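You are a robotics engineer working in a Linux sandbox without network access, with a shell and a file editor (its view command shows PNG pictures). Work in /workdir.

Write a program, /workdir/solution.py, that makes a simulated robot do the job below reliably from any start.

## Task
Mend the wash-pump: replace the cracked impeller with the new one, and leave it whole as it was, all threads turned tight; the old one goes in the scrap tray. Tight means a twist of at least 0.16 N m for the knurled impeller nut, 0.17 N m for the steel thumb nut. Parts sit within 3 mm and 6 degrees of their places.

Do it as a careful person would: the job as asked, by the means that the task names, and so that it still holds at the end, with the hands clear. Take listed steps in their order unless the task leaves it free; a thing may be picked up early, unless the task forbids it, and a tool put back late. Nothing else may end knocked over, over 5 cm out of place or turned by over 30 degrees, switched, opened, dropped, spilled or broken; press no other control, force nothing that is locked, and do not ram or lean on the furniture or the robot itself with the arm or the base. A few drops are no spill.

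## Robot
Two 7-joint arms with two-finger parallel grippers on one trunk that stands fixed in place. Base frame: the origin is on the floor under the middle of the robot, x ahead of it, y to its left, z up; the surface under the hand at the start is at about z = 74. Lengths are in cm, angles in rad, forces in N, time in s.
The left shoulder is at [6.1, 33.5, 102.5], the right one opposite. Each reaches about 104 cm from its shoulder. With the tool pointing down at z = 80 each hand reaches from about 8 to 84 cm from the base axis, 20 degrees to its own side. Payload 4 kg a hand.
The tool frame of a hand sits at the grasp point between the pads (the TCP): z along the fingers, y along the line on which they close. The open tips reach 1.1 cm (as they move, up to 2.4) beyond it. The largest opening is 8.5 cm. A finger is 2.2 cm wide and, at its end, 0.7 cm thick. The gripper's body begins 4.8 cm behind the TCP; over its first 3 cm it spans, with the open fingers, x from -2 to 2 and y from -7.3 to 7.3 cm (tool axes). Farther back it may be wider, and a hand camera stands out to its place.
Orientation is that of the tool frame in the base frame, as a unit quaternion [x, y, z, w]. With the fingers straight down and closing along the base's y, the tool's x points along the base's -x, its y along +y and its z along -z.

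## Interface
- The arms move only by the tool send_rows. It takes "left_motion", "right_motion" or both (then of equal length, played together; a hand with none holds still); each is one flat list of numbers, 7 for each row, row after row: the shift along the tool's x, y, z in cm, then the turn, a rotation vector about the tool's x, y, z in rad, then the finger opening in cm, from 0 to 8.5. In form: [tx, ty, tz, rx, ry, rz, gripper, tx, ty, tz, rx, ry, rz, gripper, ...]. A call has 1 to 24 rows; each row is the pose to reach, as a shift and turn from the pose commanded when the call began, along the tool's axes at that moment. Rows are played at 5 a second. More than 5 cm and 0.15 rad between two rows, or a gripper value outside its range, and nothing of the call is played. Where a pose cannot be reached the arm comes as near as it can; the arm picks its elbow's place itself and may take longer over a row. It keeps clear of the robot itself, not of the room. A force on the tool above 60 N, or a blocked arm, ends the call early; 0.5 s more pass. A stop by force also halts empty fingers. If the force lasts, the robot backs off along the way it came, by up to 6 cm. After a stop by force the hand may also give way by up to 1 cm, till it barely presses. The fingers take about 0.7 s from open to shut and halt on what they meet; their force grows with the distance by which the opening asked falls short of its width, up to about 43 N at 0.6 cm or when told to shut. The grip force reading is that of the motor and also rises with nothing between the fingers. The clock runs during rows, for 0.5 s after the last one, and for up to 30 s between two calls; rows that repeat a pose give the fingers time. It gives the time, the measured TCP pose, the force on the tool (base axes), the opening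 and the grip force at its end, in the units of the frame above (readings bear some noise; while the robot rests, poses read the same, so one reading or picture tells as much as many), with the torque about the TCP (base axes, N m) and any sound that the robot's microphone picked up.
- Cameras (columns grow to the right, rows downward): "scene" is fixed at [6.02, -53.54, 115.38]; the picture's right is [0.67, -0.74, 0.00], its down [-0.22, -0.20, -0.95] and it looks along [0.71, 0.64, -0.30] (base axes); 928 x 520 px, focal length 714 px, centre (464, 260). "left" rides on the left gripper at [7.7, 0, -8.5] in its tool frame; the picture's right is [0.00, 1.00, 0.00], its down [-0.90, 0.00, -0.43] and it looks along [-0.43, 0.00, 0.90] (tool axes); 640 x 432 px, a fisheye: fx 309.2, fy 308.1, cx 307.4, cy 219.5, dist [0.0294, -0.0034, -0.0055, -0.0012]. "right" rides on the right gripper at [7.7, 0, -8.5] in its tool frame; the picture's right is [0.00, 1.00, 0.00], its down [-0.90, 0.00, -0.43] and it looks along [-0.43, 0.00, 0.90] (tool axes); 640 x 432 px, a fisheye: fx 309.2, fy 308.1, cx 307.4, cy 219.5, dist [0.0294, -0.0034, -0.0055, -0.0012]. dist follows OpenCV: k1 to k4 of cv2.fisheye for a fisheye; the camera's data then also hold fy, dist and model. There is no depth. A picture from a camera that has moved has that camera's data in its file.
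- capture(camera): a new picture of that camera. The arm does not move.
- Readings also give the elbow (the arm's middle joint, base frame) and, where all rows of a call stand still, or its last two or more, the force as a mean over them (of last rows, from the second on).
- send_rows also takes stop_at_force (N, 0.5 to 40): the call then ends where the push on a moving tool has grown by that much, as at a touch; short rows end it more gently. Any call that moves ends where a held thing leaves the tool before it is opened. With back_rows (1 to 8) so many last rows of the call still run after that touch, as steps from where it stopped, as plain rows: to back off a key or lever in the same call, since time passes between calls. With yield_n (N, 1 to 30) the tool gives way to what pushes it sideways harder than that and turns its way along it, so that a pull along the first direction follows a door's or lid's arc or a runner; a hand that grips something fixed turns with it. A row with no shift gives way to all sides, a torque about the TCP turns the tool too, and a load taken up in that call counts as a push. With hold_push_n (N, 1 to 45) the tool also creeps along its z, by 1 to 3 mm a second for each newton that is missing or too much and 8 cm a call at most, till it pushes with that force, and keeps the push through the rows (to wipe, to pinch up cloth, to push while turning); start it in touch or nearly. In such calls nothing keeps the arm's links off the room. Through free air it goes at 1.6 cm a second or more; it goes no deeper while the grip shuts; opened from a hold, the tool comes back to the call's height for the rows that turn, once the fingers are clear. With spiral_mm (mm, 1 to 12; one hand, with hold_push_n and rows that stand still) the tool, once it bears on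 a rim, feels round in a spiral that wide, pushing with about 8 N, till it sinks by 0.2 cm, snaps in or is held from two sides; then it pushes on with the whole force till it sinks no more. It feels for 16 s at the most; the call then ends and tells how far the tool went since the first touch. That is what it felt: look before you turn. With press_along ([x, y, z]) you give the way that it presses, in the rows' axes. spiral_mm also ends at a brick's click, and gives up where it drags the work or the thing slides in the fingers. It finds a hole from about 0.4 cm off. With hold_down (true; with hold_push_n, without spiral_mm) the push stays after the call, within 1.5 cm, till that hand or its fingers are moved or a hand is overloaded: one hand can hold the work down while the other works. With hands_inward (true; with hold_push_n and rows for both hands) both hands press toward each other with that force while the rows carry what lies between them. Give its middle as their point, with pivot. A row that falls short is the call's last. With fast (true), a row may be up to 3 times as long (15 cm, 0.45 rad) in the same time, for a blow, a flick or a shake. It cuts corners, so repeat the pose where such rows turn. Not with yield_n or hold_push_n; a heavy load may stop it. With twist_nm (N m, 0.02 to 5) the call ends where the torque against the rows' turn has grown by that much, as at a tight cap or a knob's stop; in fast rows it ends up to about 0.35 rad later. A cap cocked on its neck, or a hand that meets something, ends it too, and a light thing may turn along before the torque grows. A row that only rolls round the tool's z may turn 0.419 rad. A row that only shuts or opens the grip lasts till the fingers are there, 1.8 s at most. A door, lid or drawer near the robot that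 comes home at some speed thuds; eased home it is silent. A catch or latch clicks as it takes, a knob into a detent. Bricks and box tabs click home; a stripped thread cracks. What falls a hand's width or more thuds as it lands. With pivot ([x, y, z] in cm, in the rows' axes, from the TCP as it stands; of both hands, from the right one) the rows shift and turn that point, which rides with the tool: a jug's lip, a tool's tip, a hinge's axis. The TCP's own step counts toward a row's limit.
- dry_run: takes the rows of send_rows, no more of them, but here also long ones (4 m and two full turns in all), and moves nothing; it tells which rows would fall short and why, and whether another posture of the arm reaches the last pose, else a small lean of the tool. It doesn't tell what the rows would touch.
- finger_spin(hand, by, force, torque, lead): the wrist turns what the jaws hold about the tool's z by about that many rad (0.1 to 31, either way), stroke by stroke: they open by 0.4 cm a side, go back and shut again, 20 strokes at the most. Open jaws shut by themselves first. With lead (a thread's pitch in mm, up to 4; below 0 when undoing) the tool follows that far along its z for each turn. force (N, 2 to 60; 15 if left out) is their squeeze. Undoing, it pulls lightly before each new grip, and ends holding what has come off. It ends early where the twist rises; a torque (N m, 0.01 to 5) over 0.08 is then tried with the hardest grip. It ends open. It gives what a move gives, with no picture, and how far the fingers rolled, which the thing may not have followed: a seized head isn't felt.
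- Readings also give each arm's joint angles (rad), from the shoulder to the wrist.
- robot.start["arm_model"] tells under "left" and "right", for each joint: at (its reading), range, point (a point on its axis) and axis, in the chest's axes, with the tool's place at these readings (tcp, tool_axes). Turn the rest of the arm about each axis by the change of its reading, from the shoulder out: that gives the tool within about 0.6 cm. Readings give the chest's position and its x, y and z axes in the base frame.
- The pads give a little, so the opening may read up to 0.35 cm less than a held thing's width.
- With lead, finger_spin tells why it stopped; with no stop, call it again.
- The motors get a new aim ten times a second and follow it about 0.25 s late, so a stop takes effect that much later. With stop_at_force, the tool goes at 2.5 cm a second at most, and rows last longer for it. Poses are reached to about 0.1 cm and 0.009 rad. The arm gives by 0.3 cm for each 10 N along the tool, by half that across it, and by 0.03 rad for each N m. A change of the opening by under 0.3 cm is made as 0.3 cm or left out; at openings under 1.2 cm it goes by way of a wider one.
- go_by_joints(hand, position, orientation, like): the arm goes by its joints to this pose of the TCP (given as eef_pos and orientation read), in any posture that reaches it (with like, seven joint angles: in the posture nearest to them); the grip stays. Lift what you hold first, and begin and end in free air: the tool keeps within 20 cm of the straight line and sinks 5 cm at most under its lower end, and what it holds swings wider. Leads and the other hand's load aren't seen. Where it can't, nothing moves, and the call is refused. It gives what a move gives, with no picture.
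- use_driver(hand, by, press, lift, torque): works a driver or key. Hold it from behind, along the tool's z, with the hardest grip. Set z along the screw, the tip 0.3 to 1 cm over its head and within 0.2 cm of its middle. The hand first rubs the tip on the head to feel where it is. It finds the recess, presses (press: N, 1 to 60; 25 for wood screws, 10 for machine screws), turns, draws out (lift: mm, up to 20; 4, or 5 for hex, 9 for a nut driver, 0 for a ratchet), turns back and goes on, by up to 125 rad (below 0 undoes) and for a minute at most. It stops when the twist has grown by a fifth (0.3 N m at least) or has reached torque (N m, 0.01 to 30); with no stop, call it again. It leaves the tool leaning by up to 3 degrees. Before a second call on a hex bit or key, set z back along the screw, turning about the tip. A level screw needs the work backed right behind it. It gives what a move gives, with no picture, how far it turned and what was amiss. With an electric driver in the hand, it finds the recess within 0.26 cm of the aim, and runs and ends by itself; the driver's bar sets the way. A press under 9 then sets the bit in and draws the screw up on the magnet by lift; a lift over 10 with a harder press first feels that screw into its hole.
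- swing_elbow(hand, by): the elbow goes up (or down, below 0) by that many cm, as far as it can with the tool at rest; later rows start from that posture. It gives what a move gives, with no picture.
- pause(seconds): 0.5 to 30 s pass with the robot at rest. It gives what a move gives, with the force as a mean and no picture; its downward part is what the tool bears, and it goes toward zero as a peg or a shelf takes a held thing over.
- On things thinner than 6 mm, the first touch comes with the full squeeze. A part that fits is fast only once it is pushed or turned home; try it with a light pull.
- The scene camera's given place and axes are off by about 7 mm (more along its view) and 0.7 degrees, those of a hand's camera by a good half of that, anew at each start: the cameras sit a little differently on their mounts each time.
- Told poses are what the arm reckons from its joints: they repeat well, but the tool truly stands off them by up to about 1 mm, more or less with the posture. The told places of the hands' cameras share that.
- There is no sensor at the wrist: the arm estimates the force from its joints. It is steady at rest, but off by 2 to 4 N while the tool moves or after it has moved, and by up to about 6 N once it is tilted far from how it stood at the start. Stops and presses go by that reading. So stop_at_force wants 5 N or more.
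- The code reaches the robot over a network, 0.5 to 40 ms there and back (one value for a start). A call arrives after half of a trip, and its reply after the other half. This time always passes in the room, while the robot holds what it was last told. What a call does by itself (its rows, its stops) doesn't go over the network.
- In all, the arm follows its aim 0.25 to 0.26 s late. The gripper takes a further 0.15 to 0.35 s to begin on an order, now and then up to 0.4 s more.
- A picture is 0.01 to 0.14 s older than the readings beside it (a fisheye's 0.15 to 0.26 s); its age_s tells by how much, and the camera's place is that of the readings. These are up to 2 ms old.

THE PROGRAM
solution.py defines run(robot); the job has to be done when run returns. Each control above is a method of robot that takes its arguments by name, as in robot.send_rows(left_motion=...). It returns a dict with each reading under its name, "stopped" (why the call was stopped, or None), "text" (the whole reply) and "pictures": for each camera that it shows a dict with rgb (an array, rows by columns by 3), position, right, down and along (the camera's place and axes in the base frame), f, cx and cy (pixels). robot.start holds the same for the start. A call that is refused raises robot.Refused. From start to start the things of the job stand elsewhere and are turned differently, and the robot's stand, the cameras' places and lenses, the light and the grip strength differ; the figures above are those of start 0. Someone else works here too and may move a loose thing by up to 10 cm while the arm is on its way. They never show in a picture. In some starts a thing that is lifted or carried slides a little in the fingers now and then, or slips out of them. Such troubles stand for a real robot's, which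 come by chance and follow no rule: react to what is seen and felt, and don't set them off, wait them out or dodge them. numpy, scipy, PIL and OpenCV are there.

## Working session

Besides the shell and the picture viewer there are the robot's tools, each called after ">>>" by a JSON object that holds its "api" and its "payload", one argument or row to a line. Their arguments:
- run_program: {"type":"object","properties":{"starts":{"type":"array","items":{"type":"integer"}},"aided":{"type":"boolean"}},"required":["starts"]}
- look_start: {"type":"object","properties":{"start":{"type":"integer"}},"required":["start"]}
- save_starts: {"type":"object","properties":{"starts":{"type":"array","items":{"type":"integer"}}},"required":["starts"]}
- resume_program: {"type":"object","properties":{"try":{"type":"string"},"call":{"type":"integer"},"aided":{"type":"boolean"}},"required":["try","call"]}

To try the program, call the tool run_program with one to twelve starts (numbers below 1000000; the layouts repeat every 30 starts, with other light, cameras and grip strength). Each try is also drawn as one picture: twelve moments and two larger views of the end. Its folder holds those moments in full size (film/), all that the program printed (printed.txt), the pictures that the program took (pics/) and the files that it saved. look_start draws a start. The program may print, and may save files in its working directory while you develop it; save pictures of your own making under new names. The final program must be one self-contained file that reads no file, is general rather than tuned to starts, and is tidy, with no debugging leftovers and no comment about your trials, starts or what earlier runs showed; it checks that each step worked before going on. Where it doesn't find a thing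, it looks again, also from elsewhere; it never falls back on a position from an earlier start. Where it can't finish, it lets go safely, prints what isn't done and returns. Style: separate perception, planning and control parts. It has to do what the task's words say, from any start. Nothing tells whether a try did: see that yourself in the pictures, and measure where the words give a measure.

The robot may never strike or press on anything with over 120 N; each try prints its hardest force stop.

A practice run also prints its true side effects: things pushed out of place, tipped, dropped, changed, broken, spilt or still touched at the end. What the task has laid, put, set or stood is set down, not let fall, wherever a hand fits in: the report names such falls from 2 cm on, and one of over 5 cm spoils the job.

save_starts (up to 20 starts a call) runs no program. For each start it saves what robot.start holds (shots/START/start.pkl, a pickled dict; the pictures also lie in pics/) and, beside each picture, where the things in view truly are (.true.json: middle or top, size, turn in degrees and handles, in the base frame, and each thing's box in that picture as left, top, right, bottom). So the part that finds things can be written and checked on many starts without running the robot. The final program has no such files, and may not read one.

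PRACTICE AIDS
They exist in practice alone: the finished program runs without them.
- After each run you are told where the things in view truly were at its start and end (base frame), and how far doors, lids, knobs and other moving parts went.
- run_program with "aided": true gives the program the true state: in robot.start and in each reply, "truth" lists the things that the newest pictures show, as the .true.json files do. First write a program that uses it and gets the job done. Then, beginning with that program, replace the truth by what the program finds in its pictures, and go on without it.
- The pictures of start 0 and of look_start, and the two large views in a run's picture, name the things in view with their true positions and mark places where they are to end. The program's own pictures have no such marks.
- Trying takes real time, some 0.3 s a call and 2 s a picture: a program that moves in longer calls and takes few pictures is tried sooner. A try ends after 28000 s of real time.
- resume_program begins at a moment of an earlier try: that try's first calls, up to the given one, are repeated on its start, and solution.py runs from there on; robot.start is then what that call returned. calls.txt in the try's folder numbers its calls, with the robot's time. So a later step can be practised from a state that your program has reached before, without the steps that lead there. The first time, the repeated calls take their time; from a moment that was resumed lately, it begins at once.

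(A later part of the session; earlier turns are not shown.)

```bash
cd /workdir; cat src/p6_control.py
```

```text
# ----------------------------------------------------------------------------
# Control: moving an arm, and handling a part with it
# ----------------------------------------------------------------------------

HARD_SQUEEZE = 1.2
REST_PLACE = np.array([46.0, -32.0, TABLE + 38])


class Arm:
    """Moves one hand and reads its senses."""

    ROWS = 20
    ROW_ROLL = 0.415

    def __init__(self, robot, side):
        self.robot = robot
        self.side = side
        self.reading = robot.start
        self.asked_opening = WIDE_OPEN
        self.mount = Mount()

    def _read(self, name):
        return self.reading[f"{self.side}_{name}"]

    @property
    def position(self):
        return np.array(self._read("eef_pos"), float)

    @property
    def pose(self):
        return Pose(self.position, Rotation.from_quat(self._read("orientation")).as_matrix())

    @property
    def stance(self):
        """The yaw counts whole turns, which the wrist's roll joint tells."""
        axes = self.pose.axes
        lean = np.cross(-UP, axes[:, 2])
        lean *= math.acos(min(1.0, -axes[2, 2])) / max(np.linalg.norm(lean), 1e-9)
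        twist, bend, roll = self._read("joint angles")[4:]
        roughly = roll + twist * math.cos(bend) - 2.7
        return Stance(roughly + wrap(bearing(-rotation(-lean) @ axes[:, 0]) - roughly), lean)

    @property
    def wrist_flipped(self):
        twist, bend = self._read("joint angles")[4:6]
        return bend < 0 and abs(twist) > math.pi / 2

    @property
    def opening(self):
        return self._read("opening")

    @property
    def weight(self):
        """The downward force on the tool."""
        return -self._read("wrist_force")[2]

    @property
    def twist(self):
        """The torque on the tool about the vertical."""
        return self._read("moment")[2]

    def _play(self, steps, opening=None, touch=None):
        """Plays (shift, turn) steps in the tool's axes. Tells whether a touch of that force ended them."""
        if opening is not None:
            self.asked_opening = opening
        rows = [float(value) for shift, turn in steps for value in (*shift, *turn, self.asked_opening)]
        options = {"stop_at_force": touch} if touch else {}
        self.reading = self.robot.send_rows(**{f"{self.side}_motion": rows}, **options)
        if self.reading["stopped"] and not touch:
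            raise Mishap(self.reading["stopped"])
        return bool(self.reading["stopped"])

    def follow(self, way, opening=None):
        """Goes through free air by way of these poses, one row for each."""
        for done in range(0, len(way), self.ROWS):
            steps = [pose.within(self.pose) for pose in way[done:done + self.ROWS]]
            self._play([(step.origin, rotation_vector(step.axes)) for step in steps], opening)

    def move(self, point, stance, opening=None, step=4.0):
        """Goes straight to a pose through free air."""
        here, first = self.position, self.stance
        count = math.ceil(max(np.linalg.norm(point - here) / step, first.turn_to(stance) / ROW_TURN, 1))
        self.follow([Pose(here + (point - here) * share, first.toward(stance, share).axes)
                     for share in np.arange(1, count + 1) / count], opening)

    def settle(self, point, stance, opening=None, within=0.06):
        """Goes to a pose and corrects what is left over."""
        for _ in range(4):
            there = np.linalg.norm(point - self.position) < within and abs(stance.yaw - self.stance.yaw) < within / 4
            if there and opening in (None, self.asked_opening):
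                return
            self.move(point, stance, opening)
        if np.linalg.norm(point - self.position) > within + 0.2:
            raise Mishap("the arm does not get there")

    def shift(self, vector, step=2.0, touch=None):
        """Shifts the hand from where it was last sent. Tells whether it touched something on the way."""
        count = math.ceil(max(np.linalg.norm(vector) / step, 1))
        for done in range(0, count, self.ROWS):
            stride = vector @ self.pose.axes / count
            if self._play([(stride * (row + 1), np.zeros(3)) for row in range(min(count - done, self.ROWS))],
                          touch=touch):
                return True
        return False

    def grip(self, opening):
        self._play([(np.zeros(3), np.zeros(3))], opening)

    def roll(self, angle, press=0.0):
        """Turns the hand clockwise about its own axis, after a small advance. Returns how far it turned."""
        before = self.stance.yaw
        count = math.ceil(max(abs(angle) / self.ROW_ROLL, 1))
        self._play([(UP * press, UP * angle * row / count) for row in range(0 if press else 1, count + 1)])
        return before - self.stance.yaw

    def swing_elbow(self, by):
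        self.reading = self.robot.swing_elbow(hand=self.side, by=by)

    def unwind(self, point, roll):
        """Goes by its joints to a point high up, with the elbow on top and the wrist rolled from its middle."""
        self.move(at_height(self.position, point[2]), self.stance)
        orientation = Rotation.from_matrix(Stance(middle_yaw(point) + roll).axes).as_quat()
        self.reading = self.robot.go_by_joints(
            hand=self.side, position=point.tolist(), orientation=orientation.tolist(),
            like=[bearing(point - SHOULDER), 0.3, 0.0, 1.4, 0.0, 1.45, roll])

    def look(self):
        self.reading = self.robot.pause(seconds=0.5)
        return View(self.robot.capture(camera=self.side)["pictures"][self.side], self.opening, self.mount)


class Hand:
    """The working arm among the things on the bench, and what it holds."""

    TOUCH = 6.0

    def __init__(self, arm, bench):
        self.arm = arm
        self.bench = bench
        self.part = None
        self.grip = None            # the held part's pose in the tool's frame
        self.free_height = None     # of the TCP just before the fingers closed

    @property
    def load(self):
        """The held part's pose."""
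        return self.arm.pose.carrying(self.grip)

    @property
    def holding(self):
        return self.part is not None and -0.38 < self.arm.opening - self.part.kind.width < 0.25

    def check_hold(self):
        if self.part is not None and not self.holding:
            raise Mishap("it is not in the fingers")

    def travel(self, point, stance, opening=None):
        """Goes to a pose over the top of whatever stands on the way, and turns only where there is room."""
        arm, bench = self.arm, self.bench
        if arm.wrist_flipped:
            arm.unwind(REST_PLACE, 0.0)
        if flat_distance(arm.position, point) > 1.0 or abs(stance.yaw - arm.stance.yaw) > 0.1:
            hang = self.part.kind.grip if self.part else FINGERTIP
            level = bench.highest_along(arm.position, point, HAND_RADIUS) + hang + 1.5
            start, end = (at_height(place, max(level, place[2])) for place in (arm.position, point))
            first = arm.stance
            for place in (start, drawn_in(start, bench.room_to_turn)):
                if np.linalg.norm(place - arm.position) > 0.4:
                    arm.move(drawn_in(place, first.reaches), first)
            arm.move(drawn_in(drawn_in(end, bench.room_to_turn), stance.reaches), stance, opening)
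            if flat_distance(drawn_in(end, stance.reaches), arm.position) > 1.0:
                arm.move(drawn_in(end, stance.reaches), stance)
        arm.settle(point, stance, opening, within=0.3)
        self.check_hold()

    def stance_for(self, place):
        """The present stance, turned about the vertical so as to put the held part down at this place."""
        now = self.arm.stance
        stances = [now.turned(angle) for angle in np.arange(-21, 22) * math.pi / 12]
        return self.bench.leaving_stance(self.part.kind, self.grip, stances, place, now.yaw)

    def bring(self, foot, stance):
        """Carries the held part, slowly and low, till its foot is at this point."""
        arm, point = self.arm, foot - stance.axes @ self.grip.origin
        if flat_distance(arm.position, point) > 1.0:
            arm.follow(self.bench.carry_way(self.part.kind, self.grip, (arm.position, point), (arm.stance, stance)))
        arm.settle(point, stance)
        self.check_hold()

    def descend_on(self, part, pose, stance):
        """From above, slips the open fingers over the part."""
        arm, point = self.arm, grasp_point(pose, part.kind, stance)
        arm.settle(at_height(point, arm.position[2]), stance, part.kind.gap)
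        touched = arm.shift(point - arm.position, step=0.4, touch=10.0)
        if arm.position[2] > point[2] + 0.2:
            part.blocked.append(stance.yaw)
            raise Mishap("the fingers met something on their way down")
        if not touched:
            arm.settle(point, stance)

    def close_on(self, part, pose, squeeze=None):
        self.free_height = self.arm.position[2]
        self.part, self.grip = part, pose.within(self.arm.pose)
        self.grip.origin[1] = 0.0
        self.arm.grip(part.kind.width - (squeeze or part.kind.squeeze))
        part.missed = [] if self.holding else [*part.missed, pose.origin]
        self.check_hold()

    def let_go(self):
        gap = self.part.kind.gap if self.part else self.arm.asked_opening
        self.part = None
        self.arm.grip(gap)

    def back_off(self):
        self.let_go()
        self.arm.move(drawn_in(self.arm.position + UP * HOVER, self.arm.stance.reaches), self.arm.stance)

    def lift(self, height):
        """Draws the held part straight up. If it sticks, it is lowered again."""
        start = self.arm.position
        stuck = self.arm.shift(UP * height, step=0.3, touch=14.0)
        self.check_hold()
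        if stuck:
            self.arm.shift(at_height(self.arm.position, start[2]) - self.arm.position, step=0.2, touch=self.TOUCH)
            raise Mishap("it sticks")

    def heave(self, height):
        """Raises the heavy thing in the fingers till its foot is at that height."""
        for _ in range(4):
            self.arm.shift(UP * min(height - self.load.origin[2] + 0.3, 2.0), step=0.35)
            self.check_hold()
            if self.load.origin[2] > height - 0.2:
                return
        raise Mishap("it does not come up")

    def unburden(self):
        """Lowers the heavy thing in the fingers till the table bears it."""
        if self.arm.weight > 9.0:
            self.arm.shift(-UP * max(self.load.origin[2] - TABLE - 0.3, 0.3), step=0.3, touch=20.0)
        for _ in range(10):
            if self.arm.weight < 9.0:
                return
            self.arm.shift(-UP * 0.35)

    def lower_onto(self, height):
        """Lowers the held part till it touches. Returns how far above that height its lowest point stays."""
        kind = self.part.kind

        def gap():
            return self.load.origin[2] - kind.radius * math.sin(self.load.tilt) - height

        for _ in range(2):
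            self.arm.shift(-UP * max(gap() + 0.55, 0.3), step=0.25, touch=self.TOUCH)
            self.check_hold()
            if gap() < 0.2:
                break
        return gap()

    def turn_nut(self, way):
        """One stroke of the wrist with the nut in the fingers. Tells whether the hand kept to the nut's axis."""
        nut = self.part
        axis = self.bench.seat_of(nut).origin
        angle = self.arm.stance.yaw - stroke_start(axis, -way).yaw
        nut.turns -= self.arm.roll(angle, press=0.1 if way > 0 else 0.0) / (2 * math.pi)
        self.check_hold()
        return flat_distance(self.arm.position, axis) < 0.22

    def wind_back(self, nut, way):
        """With open fingers round the nut, gets ready for the next stroke."""
        seat = self.bench.seat_of(nut)
        stance = stroke_start(seat.origin, way)
        self.arm.roll(self.arm.stance.yaw - stance.yaw)
        self.arm.settle(grasp_point(seat, nut.kind, stance), stance)

    def pulls_free(self):
        """Whether the held nut follows a light pull."""
        self.arm.shift(UP * 0.38)
        if self.arm.position[2] > self.free_height + 0.23:
            return True
        self.arm.shift(-UP * 0.38)
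        return False

    def feel_twist(self):
        """Turns clockwise in small steps. Returns the torque after each, and whether it pried the jaws wider."""
        twists, openings = [], [self.arm.opening]
        for _ in range(13):
            self.arm.roll(0.1)
            twists.append(self.arm.twist)
            openings.append(self.arm.opening)
        return np.array(twists), np.diff(openings) > 0.01

    def measure_twist(self, nut):
        """Turns a seated nut till the pads slip on it. Returns the twist it bears while they climb its knurls."""
        seat = self.bench.seat_of(nut)
        stance = Stance(middle_yaw(seat.origin) + 0.6)
        readings = []
        for gripping in (False, True):
            self.arm.roll(self.arm.stance.yaw - stance.yaw)
            self.arm.settle(grasp_point(seat, nut.kind, stance), stance)
            if gripping:
                self.close_on(nut, seat, HARD_SQUEEZE)
            readings.append(self.feel_twist())
        self.let_go()
        (idle, _), (twists, climbing) = readings
        return np.mean(twists[climbing] if climbing.sum() > 2 else twists) - idle[1:].mean()
```

```bash
cd /workdir; cat src/p7_scout.py
```

```text
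# ----------------------------------------------------------------------------
# Looking: taking the camera to where it shows what is needed
# ----------------------------------------------------------------------------

# Places high over the table (x, y), each with the wrist's roll from its middle.
STATIONS = [(56, -32, 2.7), (56, -2, 2.4), (58, 8, 0.7), (62, -18, 1.1), (62, -8, -0.6), (64, -38, -0.2)]


class Sighting(NamedTuple):
    score: float
    pose: Pose
    lie: Kind                       # None for a part on its seat


class Scout:
    """Keeps the bench's knowledge up to date with the hand camera."""

    def __init__(self, hand):
        self.hand = hand
        self.arm = hand.arm
        self.bench = hand.bench
        self.views = []             # the latest ones from round the pump

    def look_from(self, point, roll):
        point = drawn_in(point, lambda place: Stance(0.0).reaches(place) and self.bench.room_to_turn(place))
        self.hand.travel(point, Stance(middle_yaw(point) + roll), None if self.hand.part else WIDE_OPEN)
        return self.arm.look()

    def overviews(self):
        for x, y, roll in STATIONS:
            yield self.look_from(np.array([x, y, TABLE + 32]), roll)

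    def look_round(self, centre):
        """Four views of a place, from all sides."""
        point = drawn_in(at_height(centre, TABLE + 23), lambda place: flat_distance(place, SHOULDER) < 65)
        rolls = np.array([2.3, 0.8, -0.7, -2.2]) * (1 if self.arm.stance.yaw > middle_yaw(point) else -1)
        return [self.look_from(point - UP * 0.7 * index, roll) for index, roll in enumerate(rolls)]

    def seek_pump(self):
        """Finds the pump roughly, from high up. Returns the views that it took."""
        bench, views, pose = self.bench, [], None
        for view in self.overviews():
            views.append(view)
            pose = pose or find_pump(view, bench.pump_shape(), self.arm.position + [10, 0, 0], 24, bench.cover.fitted)
            if pose is not None and len(views) > 1:
                bench.pump = resting(pose)
                return views
        raise Failure("the pump is not to be seen")

    def study_pump(self):
        """Finds the pump exactly, and with it how the camera sits on the hand."""
        bench = self.bench
        for _ in range(4):
            centre = bench.pump.origin
            self.views = self.look_round(centre)
            if not self.fit_pump():
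                self.seek_pump()
            elif flat_distance(bench.pump.origin, centre) < 3.0:
                return
        raise Failure("the pump cannot be made out")

    def fit_pump(self):
        bench, mount = self.bench, self.arm.mount
        shape, known = bench.pump_shape(), mount.error
        sightings = (find_pump(view, shape, bench.pump.origin, 14, bench.cover.fitted) for view in self.views)
        for guess in filter(None, chain([bench.pump], sightings)):
            pose, score = calibrate_on(self.views, shape, guess)
            if score > PUMP_KEPT:
                bench.pump = pose
                return True
            mount.error = known
        return False

    def survey(self):
        """Finds the pump, the tray and the free table top."""
        bench = self.bench
        views = self.seek_pump()
        self.study_pump()
        views += self.views
        self.seek_tray(views)
        bench.table = TableMap(views, bench.pump.origin, [(bench.pump.origin, 13.0), (bench.tray.origin, 10.0)])
        self.views = views

    def seek_tray(self, views):
        for view in chain(views, self.overviews()):
            pose = find_tray(view)
            if pose is not None:
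                self.bench.tray = pose
                return
        raise Failure("the scrap tray is not to be seen")

    def track_tray(self):
        """Updates the tray's pose from where the hand is. Tells whether it stood about where it was thought to."""
        bench, view = self.bench, self.arm.look()
        pose, score = fit_shape([view], tray_shape(), bench.tray, TURNING, reaches=(12, 8, 5, 3, 2))
        if score < TRAY_KEPT:
            self.seek_tray([view])
            return False
        moved = flat_distance(pose.origin, bench.tray.origin)
        bench.tray = pose
        return moved < 1.0

    def sees_in_tray(self, part):
        fits = spot_part(self.arm.look(), part.kind, part.pose, 4.0, lambda _, place: self.bench.in_tray(place))
        return any(score > SEAT_SURE for _, score in fits)

    def track_pump(self, view):
        """Updates the pump's pose from a close view. Tells whether it stood about where it was thought to."""
        bench, hand = self.bench, self.hand
        shape = bench.pump_shape()
        if hand.part is not None:
            held = hand.load.within(bench.pump)
            shape.add(hand.part.kind.shape, held.origin, held.yaw, edges=False)
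        pose, score = fit_shape([view], shape, bench.pump, TURNING)
        if score < PUMP_KEPT:
            self.study_pump()
            return False
        moved = flat_distance(pose.origin, bench.pump.origin)
        bench.pump = pose
        return moved < 0.5

    def hover_at_seat(self, part, choose_stance):
        """Brings the open hand over a part on the pump. Returns the stance that it has there."""
        for _ in range(4):
            seat = self.bench.seat_of(part)
            stance = choose_stance(seat)
            self.hand.travel(grasp_point(seat, part.kind, stance) + UP * HOVER, stance, part.kind.gap)
            if self.track_pump(self.arm.look()):
                return stance
        raise Mishap("the pump is not where it was")

    def sees_standing(self, part):
        """Updates a loose part's pose from where the hand is. Tells whether it stands where it was thought to."""
        pose, score = fit_part([self.arm.look()], part.kind, part.pose)
        if score < PART_KEPT:
            self.search(part, part.pose)
            return False
        moved = flat_distance(pose.origin, part.pose.origin)
        part.pose = pose
        return moved < 0.6

    def hover_over(self, part, berth):
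        """Brings the open hand over a loose part. Returns the stance that it has there."""
        for _ in range(4):
            stance = self.bench.taking_stance(part, self.arm.stance.yaw, berth)
            self.hand.travel(grasp_point(part.pose, part.kind, stance) + UP * HOVER, stance, part.kind.gap)
            if self.sees_standing(part):
                return stance
            if part.fitted:
                break
        raise Mishap("it is not where it was")

    def sees_slide(self, view):
        """Whether the view shows the held part off its place in the fingers."""
        kind, expected = self.hand.part.kind, self.hand.load
        pose, score = fit_part([view], kind, expected)
        off = flat_distance(pose.origin, expected.origin) > 0.2 or abs(wrap(pose.yaw - expected.yaw)) > 0.025
        return off and score > PART_SURE

    def seat_score(self, part, views):
        seat = self.bench.seat_of(part)
        pose, score = fit_shape(views, part.kind.shape, seat, ON_SEAT, reaches=(3, 2, 2))
        return score if np.linalg.norm(pose.origin - seat.origin) < 0.3 else 0.0

    def confirm_on_pump(self, part):
        view = self.arm.look()
        if not (self.track_pump(view) and self.seat_score(part, [view]) > SEAT_SURE):
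            self.search(part, self.bench.seat_of(part))
            if not part.seated:
                raise Mishap("it is not on its seat")

    def seat_sightings(self, part):
        """Whether the latest views show the part on the pump. For a nut they also tell how far it is undone."""
        for part.turns in (part.turns, THREAD_TURNS, THREAD_TURNS / 2, 0.0):
            score = self.seat_score(part, self.views)
            if score > SEAT_SURE:
                return [Sighting(score + PART_SURE - SEAT_SURE, self.bench.seat_of(part), None)]
        return []

    def loose_sightings(self, part, lies, views, last, radius, floors=(0.0,)):
        """Where the views show the part in one of these lies, on a floor at one of these heights."""
        possible = partial(self.bench.could_stand, part)
        lasts = [Pose.upright(at_height(last.origin, TABLE + floor), last.yaw) for floor in floors]
        return [Sighting(score, pose, lie) for lie, last in product(lies, lasts)
                for pose, score in find_part(views, lie, last, radius, possible)]

    def sightings(self, part, last):
        """Look by look, what may be the part: on its seat, close by, on the pump, or anywhere on the table."""
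        near_pump = flat_distance(last.origin, self.bench.pump.origin) < PUMP_RADIUS
        if near_pump:
            self.study_pump()
            yield self.seat_sightings(part)
        yield self.loose_sightings(part, part.lies, self.look_round(last.origin), last, 18.0)
        if not near_pump:
            self.study_pump()
        yield self.loose_sightings(part, part.lies, self.views, self.bench.pump, PUMP_RADIUS, (0.0, PLATE_TOP, FLANGE_TOP))
        yield self.loose_sightings(part, part.lies, list(self.overviews()), last, 45.0)

    def search(self, part, last):
        """Finds a part that is not at its last pose. It looks on till it sees it plainly, else takes the best guess."""
        def trust(sighting):
            return sighting.score - 0.15 * sum(flat_distance(sighting.pose.origin, place) < 1.0 for place in part.missed)

        part.pose, part.fitted, part.kind = None, False, part.lies[0]
        found = []
        for batch in self.sightings(part, last):
            found += batch
            if any(trust(sighting) > PART_PLAIN for sighting in found):
                break
        if not found:
            raise Failure(f"the {part.name} is not to be found")
        best = max(found, key=trust)
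        part.fitted, part.astray = best.lie is None, best.lie is not None
        if part.astray:
            part.pose, part.kind = best.pose, best.lie

    def check_round(self, centre):
        """Makes sure of the loose parts near a place, and searches for those that are not where they were."""
        bench, views = self.bench, self.look_round(centre)
        for part in bench.loose(but=bench.old_impeller):
            if flat_distance(part.pose.origin, centre) < part.kind.radius + 13.0:
                seeing = witnesses(views, part.pose.origin, partial(bench.could_stand, part))
                if seeing and fit_part(seeing, part.kind, part.pose)[1] < PART_KEPT:
                    self.search(part, part.pose)

    def find_new_impeller(self):
        """It may stay unseen as long as the pump is not level, for then it can lie under it."""
        spare, pump = self.bench.new_impeller, self.bench.pump
        found = self.loose_sightings(spare, [spare.kind], self.views, pump, 34.0)
        if pump.level:
            found = found or self.loose_sightings(spare, spare.lies, list(self.overviews()), pump, 45.0)
            if not found:
                raise Failure("the new impeller is not to be seen")
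        _, spare.pose, spare.kind = max(found, key=lambda sighting: sighting.score, default=(0.0, None, spare.kind))
```

```bash
cd /workdir; cat src/p8_job.py
```

```text
# ----------------------------------------------------------------------------
# The job
# ----------------------------------------------------------------------------

ATTEMPTS = 6
MOST_STROKES = 13
ELBOW_DROP = 12.0
IDLE_PLACE = np.array([42.0, 36.0, TABLE + 38])
FEELING = [np.zeros(3)] + [0.13 * heading(angle) for angle in np.radians([0, 180, 90, 270])]


class Mechanic:
    """Takes the pump apart, changes the impeller and puts the pump together again."""

    def __init__(self, robot):
        self.bench = Bench()
        self.idle_arm = Arm(robot, "left")
        self.arm = Arm(robot, "right")
        self.hand = Hand(self.arm, self.bench)
        self.scout = Scout(self.hand)
        self.whole_pump = Part(PUMP, np.zeros(3), fitted=False)
        self.home = None            # where the pump stood at first

    def steps(self):
        bench = self.bench
        inner = [bench.new_impeller, bench.collar, bench.impeller_nut, bench.ring, bench.cover]
        return [("look over the table", self.look_over_table, None),
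                ("make room for the work", self.make_room, self.whole_pump),
                *((f"take off the {part.name}", self.take_off, part) for part in bench.kept),
                ("put the cracked impeller in the scrap tray", self.scrap, bench.old_impeller),
                *((f"fit the {part.name}", self.fit, part) for part in inner + bench.thumb_nuts),
                ("put the pump back in its place", self.put_pump_back, self.whole_pump),
                ("look over the finished pump", self.inspect, None)]

    def persist(self, action, part):
        """Does one step, and after a mishap does it again."""
        for attempt in range(ATTEMPTS):
            try:
                if attempt:
                    self.recover(part)
                return action(part) if part else action()
            except Mishap as mishap:
                reason = f"{part.name}: {mishap}" if part else str(mishap)
                print(f"Trying again ({reason}).")
        raise Failure(reason)

    def recover(self, part):
        """Gets the part out of the hand and finds out where it is."""
        hand = self.hand
        if part is self.whole_pump and hand.part in (None, part):
            if hand.holding:
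                hand.unburden()
            hand.back_off()
            self.scout.study_pump()
            return
        held, site = hand.part, self.arm.position
        if hand.holding and not held.fitted:
            self.put_down(held, self.bench.berth_for(held))
        else:
            last = hand.load if held else None
            hand.back_off()
            if held is not None:
                self.scout.search(held, last)
        self.scout.check_round(site)

    # The pump as a whole

    def look_over_table(self):
        idle = self.idle_arm
        idle.move(IDLE_PLACE, Stance(idle.stance.yaw + wrap(-0.5 - idle.stance.yaw)))
        self.arm.unwind(REST_PLACE, 2.6)
        self.scout.survey()
        self.home = self.bench.pump

    def make_room(self, pump):
        """Sets the pump level and within easy reach, with the new impeller clear of it and a berth for each part."""
        bench, spare = self.bench, self.bench.new_impeller
        for moves in range(5):
            self.scout.find_new_impeller()
            if bench.pump_stands_well():
                bench.berths = bench.lay_out(bench.pump)
                return
            if moves > 1 and not bench.pump.level:
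                break
            place = bench.choose_work_place()
            if place is None and not bench.pump.level:
                place = bench.choose_side_place()
            if place is not None:
                self.carry_pump(pump, place)
                continue
            berth = bench.choose_spare_berth() if bench.pump.level else None
            if berth is None:
                break
            self.move_to(spare, berth)
            self.scout.study_pump()
        self.put_pump_back(pump)
        raise Failure("there is no room to work" if bench.pump.level else "something is stuck under the pump")

    def carry_pump(self, pump, place):
        """Lifts the pump by its inlet pipe, with the elbow swung out to spare the shoulder, and sets it down."""
        bench, hand, arm = self.bench, self.hand, self.arm
        stance = bench.pump_stance(place)
        upright = Stance(stance.yaw).toward(stance, 0.4 / stance.slant)
        hand.travel(grasp_point(bench.pump, PUMP, stance) + UP * HOVER, upright, PUMP.gap)
        if not self.scout.track_pump(arm.look()):
            raise Mishap("it is not where it was")
        start = bench.pump
        arm.swing_elbow(-ELBOW_DROP)
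        arm.move(grasp_point(start, PUMP, stance) + UP * HOVER, stance)
        hand.descend_on(pump, start, stance)
        hand.close_on(pump, Pose.upright(start.to_world(UP * PIPE_TOP) - UP * PIPE_TOP, start.yaw))
        under = bench.highest_along(start.origin, place, PUMP_RADIUS + 0.5, pump=False)
        hand.heave(max(under, TABLE if start.level else TABLE + IMPELLER.height) + 1.0)
        turn = np.clip(wrap(self.home.yaw - start.yaw), -0.2, 0.2)
        arm.move(arm.position + at_height(place - hand.load.origin, 0.0), arm.stance.turned(turn), step=1.2)
        bench.pump = Pose.upright(place, start.yaw + turn)
        hand.unburden()
        hand.back_off()
        arm.move(arm.position, upright.turned(turn))
        arm.swing_elbow(3 * ELBOW_DROP)
        self.scout.study_pump()

    def put_pump_back(self, pump):
        home = at_height(self.home.to_world(UP * 6.0), TABLE)
        for _ in range(3):
            now = self.bench.pump
            if flat_distance(now.origin, home) < 2.5 and abs(wrap(now.yaw - self.home.yaw)) < 0.3:
                return
            self.carry_pump(pump, home)
        raise Failure("the pump does not stay in its place")

    def inspect(self):
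        self.scout.study_pump()
        for part in [self.bench.cover, *self.bench.thumb_nuts]:
            if self.scout.seat_score(part, self.scout.views) < SEAT_SURE:
                raise Failure(f"the {part.name} is not seen on its seat")

    # Single parts

    def take_from_seat(self, part, berth):
        """Gets the part off the pump, turned as the berth needs it."""
        bench, hand, arm = self.bench, self.hand, self.arm
        if part.kind.lead:
            self.unscrew(part)
            arm.roll(arm.stance.yaw - hand.stance_for(berth).yaw)
        else:
            stance = self.scout.hover_at_seat(part, lambda _: bench.taking_stance(part, arm.stance.yaw, berth))
            hand.descend_on(part, bench.seat_of(part), stance)
            hand.close_on(part, bench.seat_of(part))
        self.lift_off(part)

    def take_loose(self, part, berth):
        """Picks the part up. Returns the stance in which it did."""
        stance = self.scout.hover_over(part, berth)
        self.hand.descend_on(part, part.pose, stance)
        self.hand.close_on(part, part.pose)
        self.lift_off(part)
        return stance

    def lift_off(self, part):
        self.hand.lift(TABLE + PIN_TOP + 0.7 - self.hand.load.origin[2] if part.fitted else 0.9)
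        part.fitted, part.astray, part.pose = False, False, None
        for other in self.bench.parts:
            other.blocked = []

    def move_to(self, part, berth):
        (self.take_from_seat if part.fitted else self.take_loose)(part, berth)
        self.put_down(part, berth)

    def put_down(self, part, place):
        hand = self.hand
        hand.bring(place + UP * CRUISE, hand.stance_for(place))
        if hand.lower_onto(TABLE) > 0.8:
            self.arm.shift(UP * HOVER)
            self.bench.spoilt.append((place, part.kind.radius + 4.0))
            raise Mishap("something lies on its berth")
        part.pose = Pose.upright(at_height(hand.load.origin, TABLE), hand.load.yaw)
        hand.back_off()
        self.scout.sees_standing(part)

    def tip_over(self, part):
        """Swings the hand up till it is nearly level and lets the held part topple, to stand it upright."""
        hand, arm = self.hand, self.arm
        place, level = self.bench.tipping_place(part)
        hand.bring(place + UP * CRUISE, Stance(level.yaw))
        arm.move(place + UP * (TIPPING_HEIGHT + 3.0), level)
        arm.shift(-UP * (arm.position[2] - TABLE - TIPPING_HEIGHT), step=0.25, touch=10.0)
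        hand.back_off()
        arm.move(arm.position, Stance(arm.stance.yaw))
        self.scout.search(part, Pose.upright(place))

    def take_upright(self, part):
        """Gets a loose part into the hand so that it hangs straight. Only an impeller may be held leaning."""
        for _ in range(ATTEMPTS):
            stance = self.take_loose(part, None)
            if not part.upright:
                self.tip_over(part)
            elif stance.shy or self.hand.load.tilt > 0.05 or (stance.slant > 0 and part.kind is not IMPELLER):
                self.bench.spoilt.append((self.hand.load.origin, 3.0))
                self.put_down(part, self.bench.berth_for(part))
            else:
                return
        raise Failure(f"the {part.name} cannot be stood upright")

    def take_off(self, part):
        """Moves the part to its berth, and then those that have gone astray."""
        for each in chain([part] * part.fitted, self.bench.strays()):
            self.move_to(each, self.bench.berth_for(each))

    def scrap(self, part):
        bench, hand = self.bench, self.hand
        if part.fitted:
            self.take_from_seat(part, None)
        elif bench.in_tray(part.pose.origin):
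            return
        else:
            self.take_upright(part)
        for _ in range(3):
            spot, stance = bench.scrap_stance(hand.grip, self.arm.stance.yaw)
            hand.bring(spot + UP * HOVER, stance)
            if self.scout.track_tray():
                break
        else:
            raise Mishap("the tray is not where it was")
        if hand.lower_onto(TABLE + TRAY_FLOOR) > 1.0:
            self.arm.shift(UP * HOVER)
            raise Mishap("it does not get down into the tray")
        part.pose = Pose.upright(at_height(hand.load.origin, TABLE + TRAY_FLOOR))
        hand.back_off()
        if not self.scout.sees_in_tray(part):
            self.scout.search(part, part.pose)
            raise Mishap("it is not seen in the tray")

    def fit(self, part):
        if not part.fitted:
            self.take_upright(part)
            self.set_on_pump(part)
        if part.kind.lead:
            self.screw_down(part)
        self.hand.back_off()
        self.scout.confirm_on_pump(part)

    def set_on_pump(self, part):
        """Lowers the held part onto its seat, or a nut onto the start of its thread."""
        bench, hand = self.bench, self.hand
        part.turns = THREAD_TURNS
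        for _ in range(3):
            stance = bench.fitting_stance(part, hand.load, self.arm.stance)
            hand.bring(at_height(bench.seat_of(part).origin, TABLE + PIN_TOP + 0.8), stance)
            view = self.arm.look()
            if self.scout.sees_slide(view):
                raise Mishap("it has slid in the fingers")
            if self.scout.track_pump(view):
                break
        else:
            raise Mishap("the pump is not where it was")
        seat = bench.seat_of(part).origin
        stance = bench.fitting_stance(part, hand.load, self.arm.stance)
        for offset in FEELING:
            hand.bring(at_height(seat + offset, TABLE + PIN_TOP + 0.4), stance)
            if hand.lower_onto(seat[2]) < 0.2:
                part.fitted = True
                return
            self.arm.shift(UP * (TABLE + PIN_TOP + 0.4 - hand.load.origin[2]), step=0.5)
        raise Mishap("it does not go on")

    # Nuts

    def reach_round(self, nut, way):
        stance = self.scout.hover_at_seat(nut, lambda seat: stroke_start(seat.origin, way))
        self.hand.descend_on(nut, self.bench.seat_of(nut), stance)

    def regrip(self, nut, way, centred):
        """Gets ready for another stroke, with a new look if the hand was off the nut's axis."""
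        if centred:
            self.hand.let_go()
            self.hand.wind_back(nut, way)
        else:
            self.hand.back_off()
            self.reach_round(nut, way)

    def unscrew(self, nut):
        hand = self.hand
        self.reach_round(nut, -1)
        for stroke in range(MOST_STROKES):
            hand.close_on(nut, self.bench.seat_of(nut), None if stroke else HARD_SQUEEZE)
            centred = hand.turn_nut(-1)
            if nut.turns > THREAD_TURNS + 0.05 and hand.pulls_free():
                return
            self.regrip(nut, -1, centred)
        hand.back_off()
        self.scout.search(nut, self.bench.seat_of(nut))
        raise Mishap("it does not come off its thread")

    def screw_down(self, nut):
        """Runs the nut down its thread, then turns on with a hard grip till the pads slip on it."""
        hand = self.hand
        if hand.part is None:
            self.reach_round(nut, 1)
        for _ in range(MOST_STROKES):
            if hand.part is None:
                hand.close_on(nut, self.bench.seat_of(nut), HARD_SQUEEZE if nut.turns < 0.2 else None)
            before = nut.turns
            centred = hand.turn_nut(1)
            if before > THREAD_TURNS - 2 >= nut.turns and hand.pulls_free():
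                nut.turns = THREAD_TURNS
                self.lift_off(nut)
                raise Mishap("it does not take its thread")
            if nut.turns < -1.3:
                hand.let_go()
                twist = hand.measure_twist(nut)
                print(f"The {nut.name} takes a twist of {twist:.2f} N m.")
                if twist > nut.kind.tight + 0.03:
                    nut.turns = 0.0
                    return
            self.regrip(nut, 1, centred)
        raise Failure(f"the {nut.name} does not get tight")

    def withdraw(self):
        """Sets down what is still held and takes the hand out of the way."""
        if self.hand.part is not None:
            self.recover(self.hand.part)
        self.hand.travel(REST_PLACE, Stance(-1.0))


def run(robot):
    mechanic = Mechanic(robot)
    steps = mechanic.steps()
    try:
        while steps:
            mechanic.persist(*steps[0][1:])
            steps.pop(0)
        print("The pump is mended.")
    except (Failure, robot.Refused) as reason:
        print(f"Stopped: {reason}.")
        print("Not done:", "; ".join(name for name, _, _ in steps) + ".")
    try:
        mechanic.withdraw()
    except (Mishap, Failure, robot.Refused) as reason:
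        print(f"The hand could not be taken clear: {reason}.")
```

```bash
cd /workdir; cat dev/trace.py | head -150; ls runs/034_start21; cat runs/034_start21/printed.txt | tail -30 | cut -c1-250
```

```text
# ---- development only ----
import os, pickle, time, json, functools
_T0 = time.time(); _S = {'calls': 0, 'truth': {}, 't': 0.0, 'pics': 0}
_f = open('trace.txt', 'w'); _r = open('rows.txt', 'w')
def log(*a):
    print('%4d %6.1f' % (_S['calls'], _S['t']), *a, file=_f, flush=True)
def _r2(v, n=2): return '[' + ' '.join('%.*f' % (n, x) for x in v) + ']'
class _Robot:
    def __init__(s, robot): s._r = robot; s.start = robot.start; s.Refused = robot.Refused
    def __getattr__(s, name):
        def call(**k):
            if _S['t'] > _CONF.get('tmax', 2700) or time.time() - _T0 > _CONF.get('rmax', 7500): raise TimeoutError('dev limit')
            r = getattr(s._r, name)(**k); _S['calls'] += 1
            if name == 'capture':
                _S['pics'] += 1
                log('  pic', _S['pics'])
                if 'truth' in r: _S['truth'] = r['truth']
                return r
            _S['t'] = r['t']; m = k.get('right_motion', [])
            if 'truth' in r: _S['truth'] = r['truth']
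            print(_S['calls'], r['t'], name, len(m) // 7, _r2(m[-7:]), k.get('stop_at_force', ''), 'p', r['right_eef_pos'], 'F', r['right_wrist_force'], 'M', r['right_moment'], 'op', r['right_opening'], r['right_grip_force'], 'q', _r2(r['right_joint angles']).replace(' ', ','), (r['stopped'] or '')[:70], ' '.join(l for l in r['text'].split('\n') if 'sound' in l or 'heard' in l or 'short' in l)[:150], file=_r, flush=True)
            return r
        return call
_NAMES = {'steel thumb nut': 'steel thumb nut', 'cover': 'pump cover', 'pump': 'wash pump motor'}
def _true(part, near):
    name = part.name if 'impeller' in part.name else _NAMES.get(part.kind.name, part.kind.name)
    c = [t for t in _S['truth'] if t.get('name') == name and 'centre' in t]
    if not c: return ''
    t = min(c, key=lambda t: flat_distance(t['centre'], near))
    return 'true %s %d/%d' % (t['centre'], t.get('yaw', 0), t.get('tilt', 0))
def _fmt(x):
    if isinstance(x, Part): return x.name
    if isinstance(x, Pose): return 'P%s %.1f/%.1f' % (_r2(x.origin), math.degrees(x.yaw), math.degrees(x.tilt))
    if isinstance(x, Stance): return 'S(%.2f %.2f%s)' % (x.yaw, x.slant, ' shy' * x.shy)
    if isinstance(x, np.ndarray): return _r2(x.ravel()[:6])
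    if isinstance(x, (float, np.floating)): return '%.3f' % x
    if isinstance(x, tuple): return ' '.join(map(_fmt, x))
    if isinstance(x, (View, list, dict)) or callable(x): return ''
    return str(x)
def _hook(cls, name, extra=None):
    f = getattr(cls, name)
    def g(self, *a, **k):
        part = self.part if isinstance(self, Hand) else None
        try: out = f(self, *a, **k)
        except Exception as e:
            log('!', name, _fmt(a), repr(e)[:150]); raise
        log(name, _fmt(a), '->', _fmt(out), extra(self, part, *a) if extra else '')
        return out
    setattr(cls, name, g)
def _hand(h, part, *a):
    part = h.part or part or next((x for x in a if isinstance(x, Part)), None); r = h.arm.reading
    return 'p%s F%s op %s %s %s' % (r['right_eef_pos'], r['right_wrist_force'], r['right_opening'], r['right_grip_force'], ('turns %.2f ' % part.turns if part.kind.lead else '') + _true(part, h.arm.position) if part else '')
for _n in ('close_on', 'heave', 'unburden', 'lift', 'lower_onto', 'turn_nut', 'pulls_free', 'measure_twist', 'back_off'): _hook(Hand, _n, _hand)
for _n in ('study_pump', 'track_pump'): _hook(Scout, _n, lambda s, *a: _fmt(s.bench.pump) + ' ' + _true(Part(PUMP, [0, 0, 0]), s.bench.pump.origin) + (' mount ' + _r2(s.arm.mount.error, 3) if len(a) == 1 else ''))
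for _n in ('sees_standing', 'search', 'seat_score'): _hook(Scout, _n, lambda s, _, part, *a: _fmt(part.pose) + ' lie %d ' % part.lies.index(part.kind) + _true(part, s.arm.position))
for _n in ('seek_tray', 'track_tray'): _hook(Scout, _n, lambda s, *a: _fmt(s.bench.tray))
for _n in ('check_round', 'sees_slide', 'sees_in_tray', 'hover_over', 'hover_at_seat'): _hook(Scout, _n)
for _n in ('swing_elbow', 'unwind'): _hook(Arm, _n, lambda a, *k: '%s %s' % (a.reading['right_elbow'], a.reading['right_joint angles']))
for _n in ('carry_pump', 'tip_over', 'put_down', 'recover'): _hook(Mechanic, _n)
for _n in ('fitting_stance', 'tipping_place', 'pump_stance', 'scrap_stance'): _hook(Bench, _n)
_fit = fit_shape
def fit_shape(views, shape, pose, freedom, *a, **k):
    out = _fit(views, shape, pose, freedom, *a, **k)
    import sys
    who = sys._getframe(1).f_code.co_name
    if who not in ('<listcomp>', 'best_fit', 'calibrate_on', 'find_part', 'fit_part', 'spot_part', 'seat_score'):
        log('  fit', who, 'score %.2f' % out[1], 'moved', _r2(out[0].origin - pose.origin), '%.1f' % math.degrees(wrap(out[0].yaw - pose.yaw)))
    return out
_cal = calibrate_on
def calibrate_on(*a):
    out = _cal(*a); log('  calibrate', _fmt(out)); return out
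_print = print
def _pose(p): return None if p is None else (p.origin, p.axes)
def _unpose(p): return None if p is None else Pose(*p)
def _save(m, index):
    b = m.bench
    pickle.dump(dict(index=index, mount=m.arm.mount.error, asked=m.arm.asked_opening, pump=_pose(b.pump), tray=_pose(b.tray), home=_pose(m.home), table=b.table and vars(b.table),
                     parts=[(p.fitted, p.turns, _pose(p.pose), b.berths.get(p)) for p in b.parts], calls=_S['calls']), open('state_%02d.pkl' % index, 'wb'))
def _load(m, path):
    d = pickle.load(open(path, 'rb')); b = m.bench
    m.arm.mount.error = d['mount']; m.arm.asked_opening = d['asked']; b.pump = _unpose(d['pump']); b.tray = _unpose(d['tray']); m.home = _unpose(d['home'])
    b.table = TableMap.__new__(TableMap); vars(b.table).update(d['table'])
    for p, (fitted, turns, pose, berth) in zip(b.parts, d['parts']):
        p.fitted, p.turns, p.pose = fitted, turns, _unpose(pose)
        if berth is not None: b.berths[p] = berth
    _S['calls'] = d['calls']
    return d['index']
_CONF = json.loads('@CONF@')
_steps = Mechanic.steps
def _dev_steps(m):
    if _CONF.get('probe'): exec(open(_CONF['probe']).read(), globals())
    steps = _steps(m); first = 0
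    if _CONF.get('state') and m.arm.reading['t'] > 1: first = _load(m, _CONF['state'])
    m._index = first; m._names = [s[0] for s in steps]
    return steps[first:_CONF.get('last', 99) + 1]
Mechanic.steps = _dev_steps
_persist = Mechanic.persist
def _dev_persist(m, action, part):
    _save(m, m._index); log('== STEP', m._index, m._names[m._index], '(%d s)' % (time.time() - _T0)); m._index += 1
    return _persist(m, action, part)
Mechanic.persist = _dev_persist
_run = run
def run(robot):
    _S['truth'] = robot.start.get('truth', [])
    try: _run(_Robot(robot))
    except TimeoutError: print('DEV LIMIT')
    finally: log('== END (%d s)' % (time.time() - _T0))
_fp = fit_part
def fit_part(views, kind, pose, *a):
    out = _fp(views, kind, pose, *a)
    import sys
    who = sys._getframe(1).f_code.co_name
    if who not in ('find_part', 'fit_fallen'): log('  fit', who, 'score %.2f' % out[1], 'moved', _r2(out[0].origin - pose.origin), '%.1f' % math.degrees(wrap(out[0].yaw - pose.yaw)))
    return out
_fpart = find_part
def find_part(views, kind, last, *a):
    out = _fpart(views, kind, last, *a); seen = []
    for p, s in sorted(out, key=lambda o: -o[1]):
        if all(flat_distance(p.origin, q) > 1 for q in seen): seen.append(p.origin); log('  found', 'h%.1f' % kind.height, kind.leans[0], _fmt((p, s)))
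    return out
calls.txt
film
film.png
pics
printed.txt
rows.txt
solution.py
state_00.pkl
state_01.pkl
state_02.pkl
state_03.pkl
state_04.pkl
state_05.pkl
state_06.pkl
state_07.pkl
state_08.pkl
state_09.pkl
state_10.pkl
state_11.pkl
state_12.pkl
trace.txt
Trying again (knurled impeller nut: probe drop).
Trying again (thrust collar: probe drop).
Trying again (new impeller: probe drop).
Trying again (thrust collar: probe drop).
Trying again (thrust collar: the fingers met something on their way down).
Trying again (thrust collar: the fingers met something on their way down).
Trying again (knurled impeller nut: probe drop).
Trying again (knurled impeller nut: stopped in row 1 (right hand): the held thing left the tool; the commanded pose is now the measured one).
The knurled impeller nut takes a twist of 0.01 N m.
The knurled impeller nut takes a twist of 0.03 N m.
The knurled impeller nut takes a twist of -0.01 N m.
The knurled impeller nut takes a twist of 0.02 N m.
The knurled impeller nut takes a twist of 0.03 N m.
The knurled impeller nut takes a twist of 0.07 N m.
The knurled impeller nut takes a twist of -0.03 N m.
The knurled impeller nut takes a twist of 0.01 N m.
Stopped: the knurled impeller nut does not get tight.
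Not done: fit the knurled impeller nut; fit the diffuser ring; fit the cover.
```

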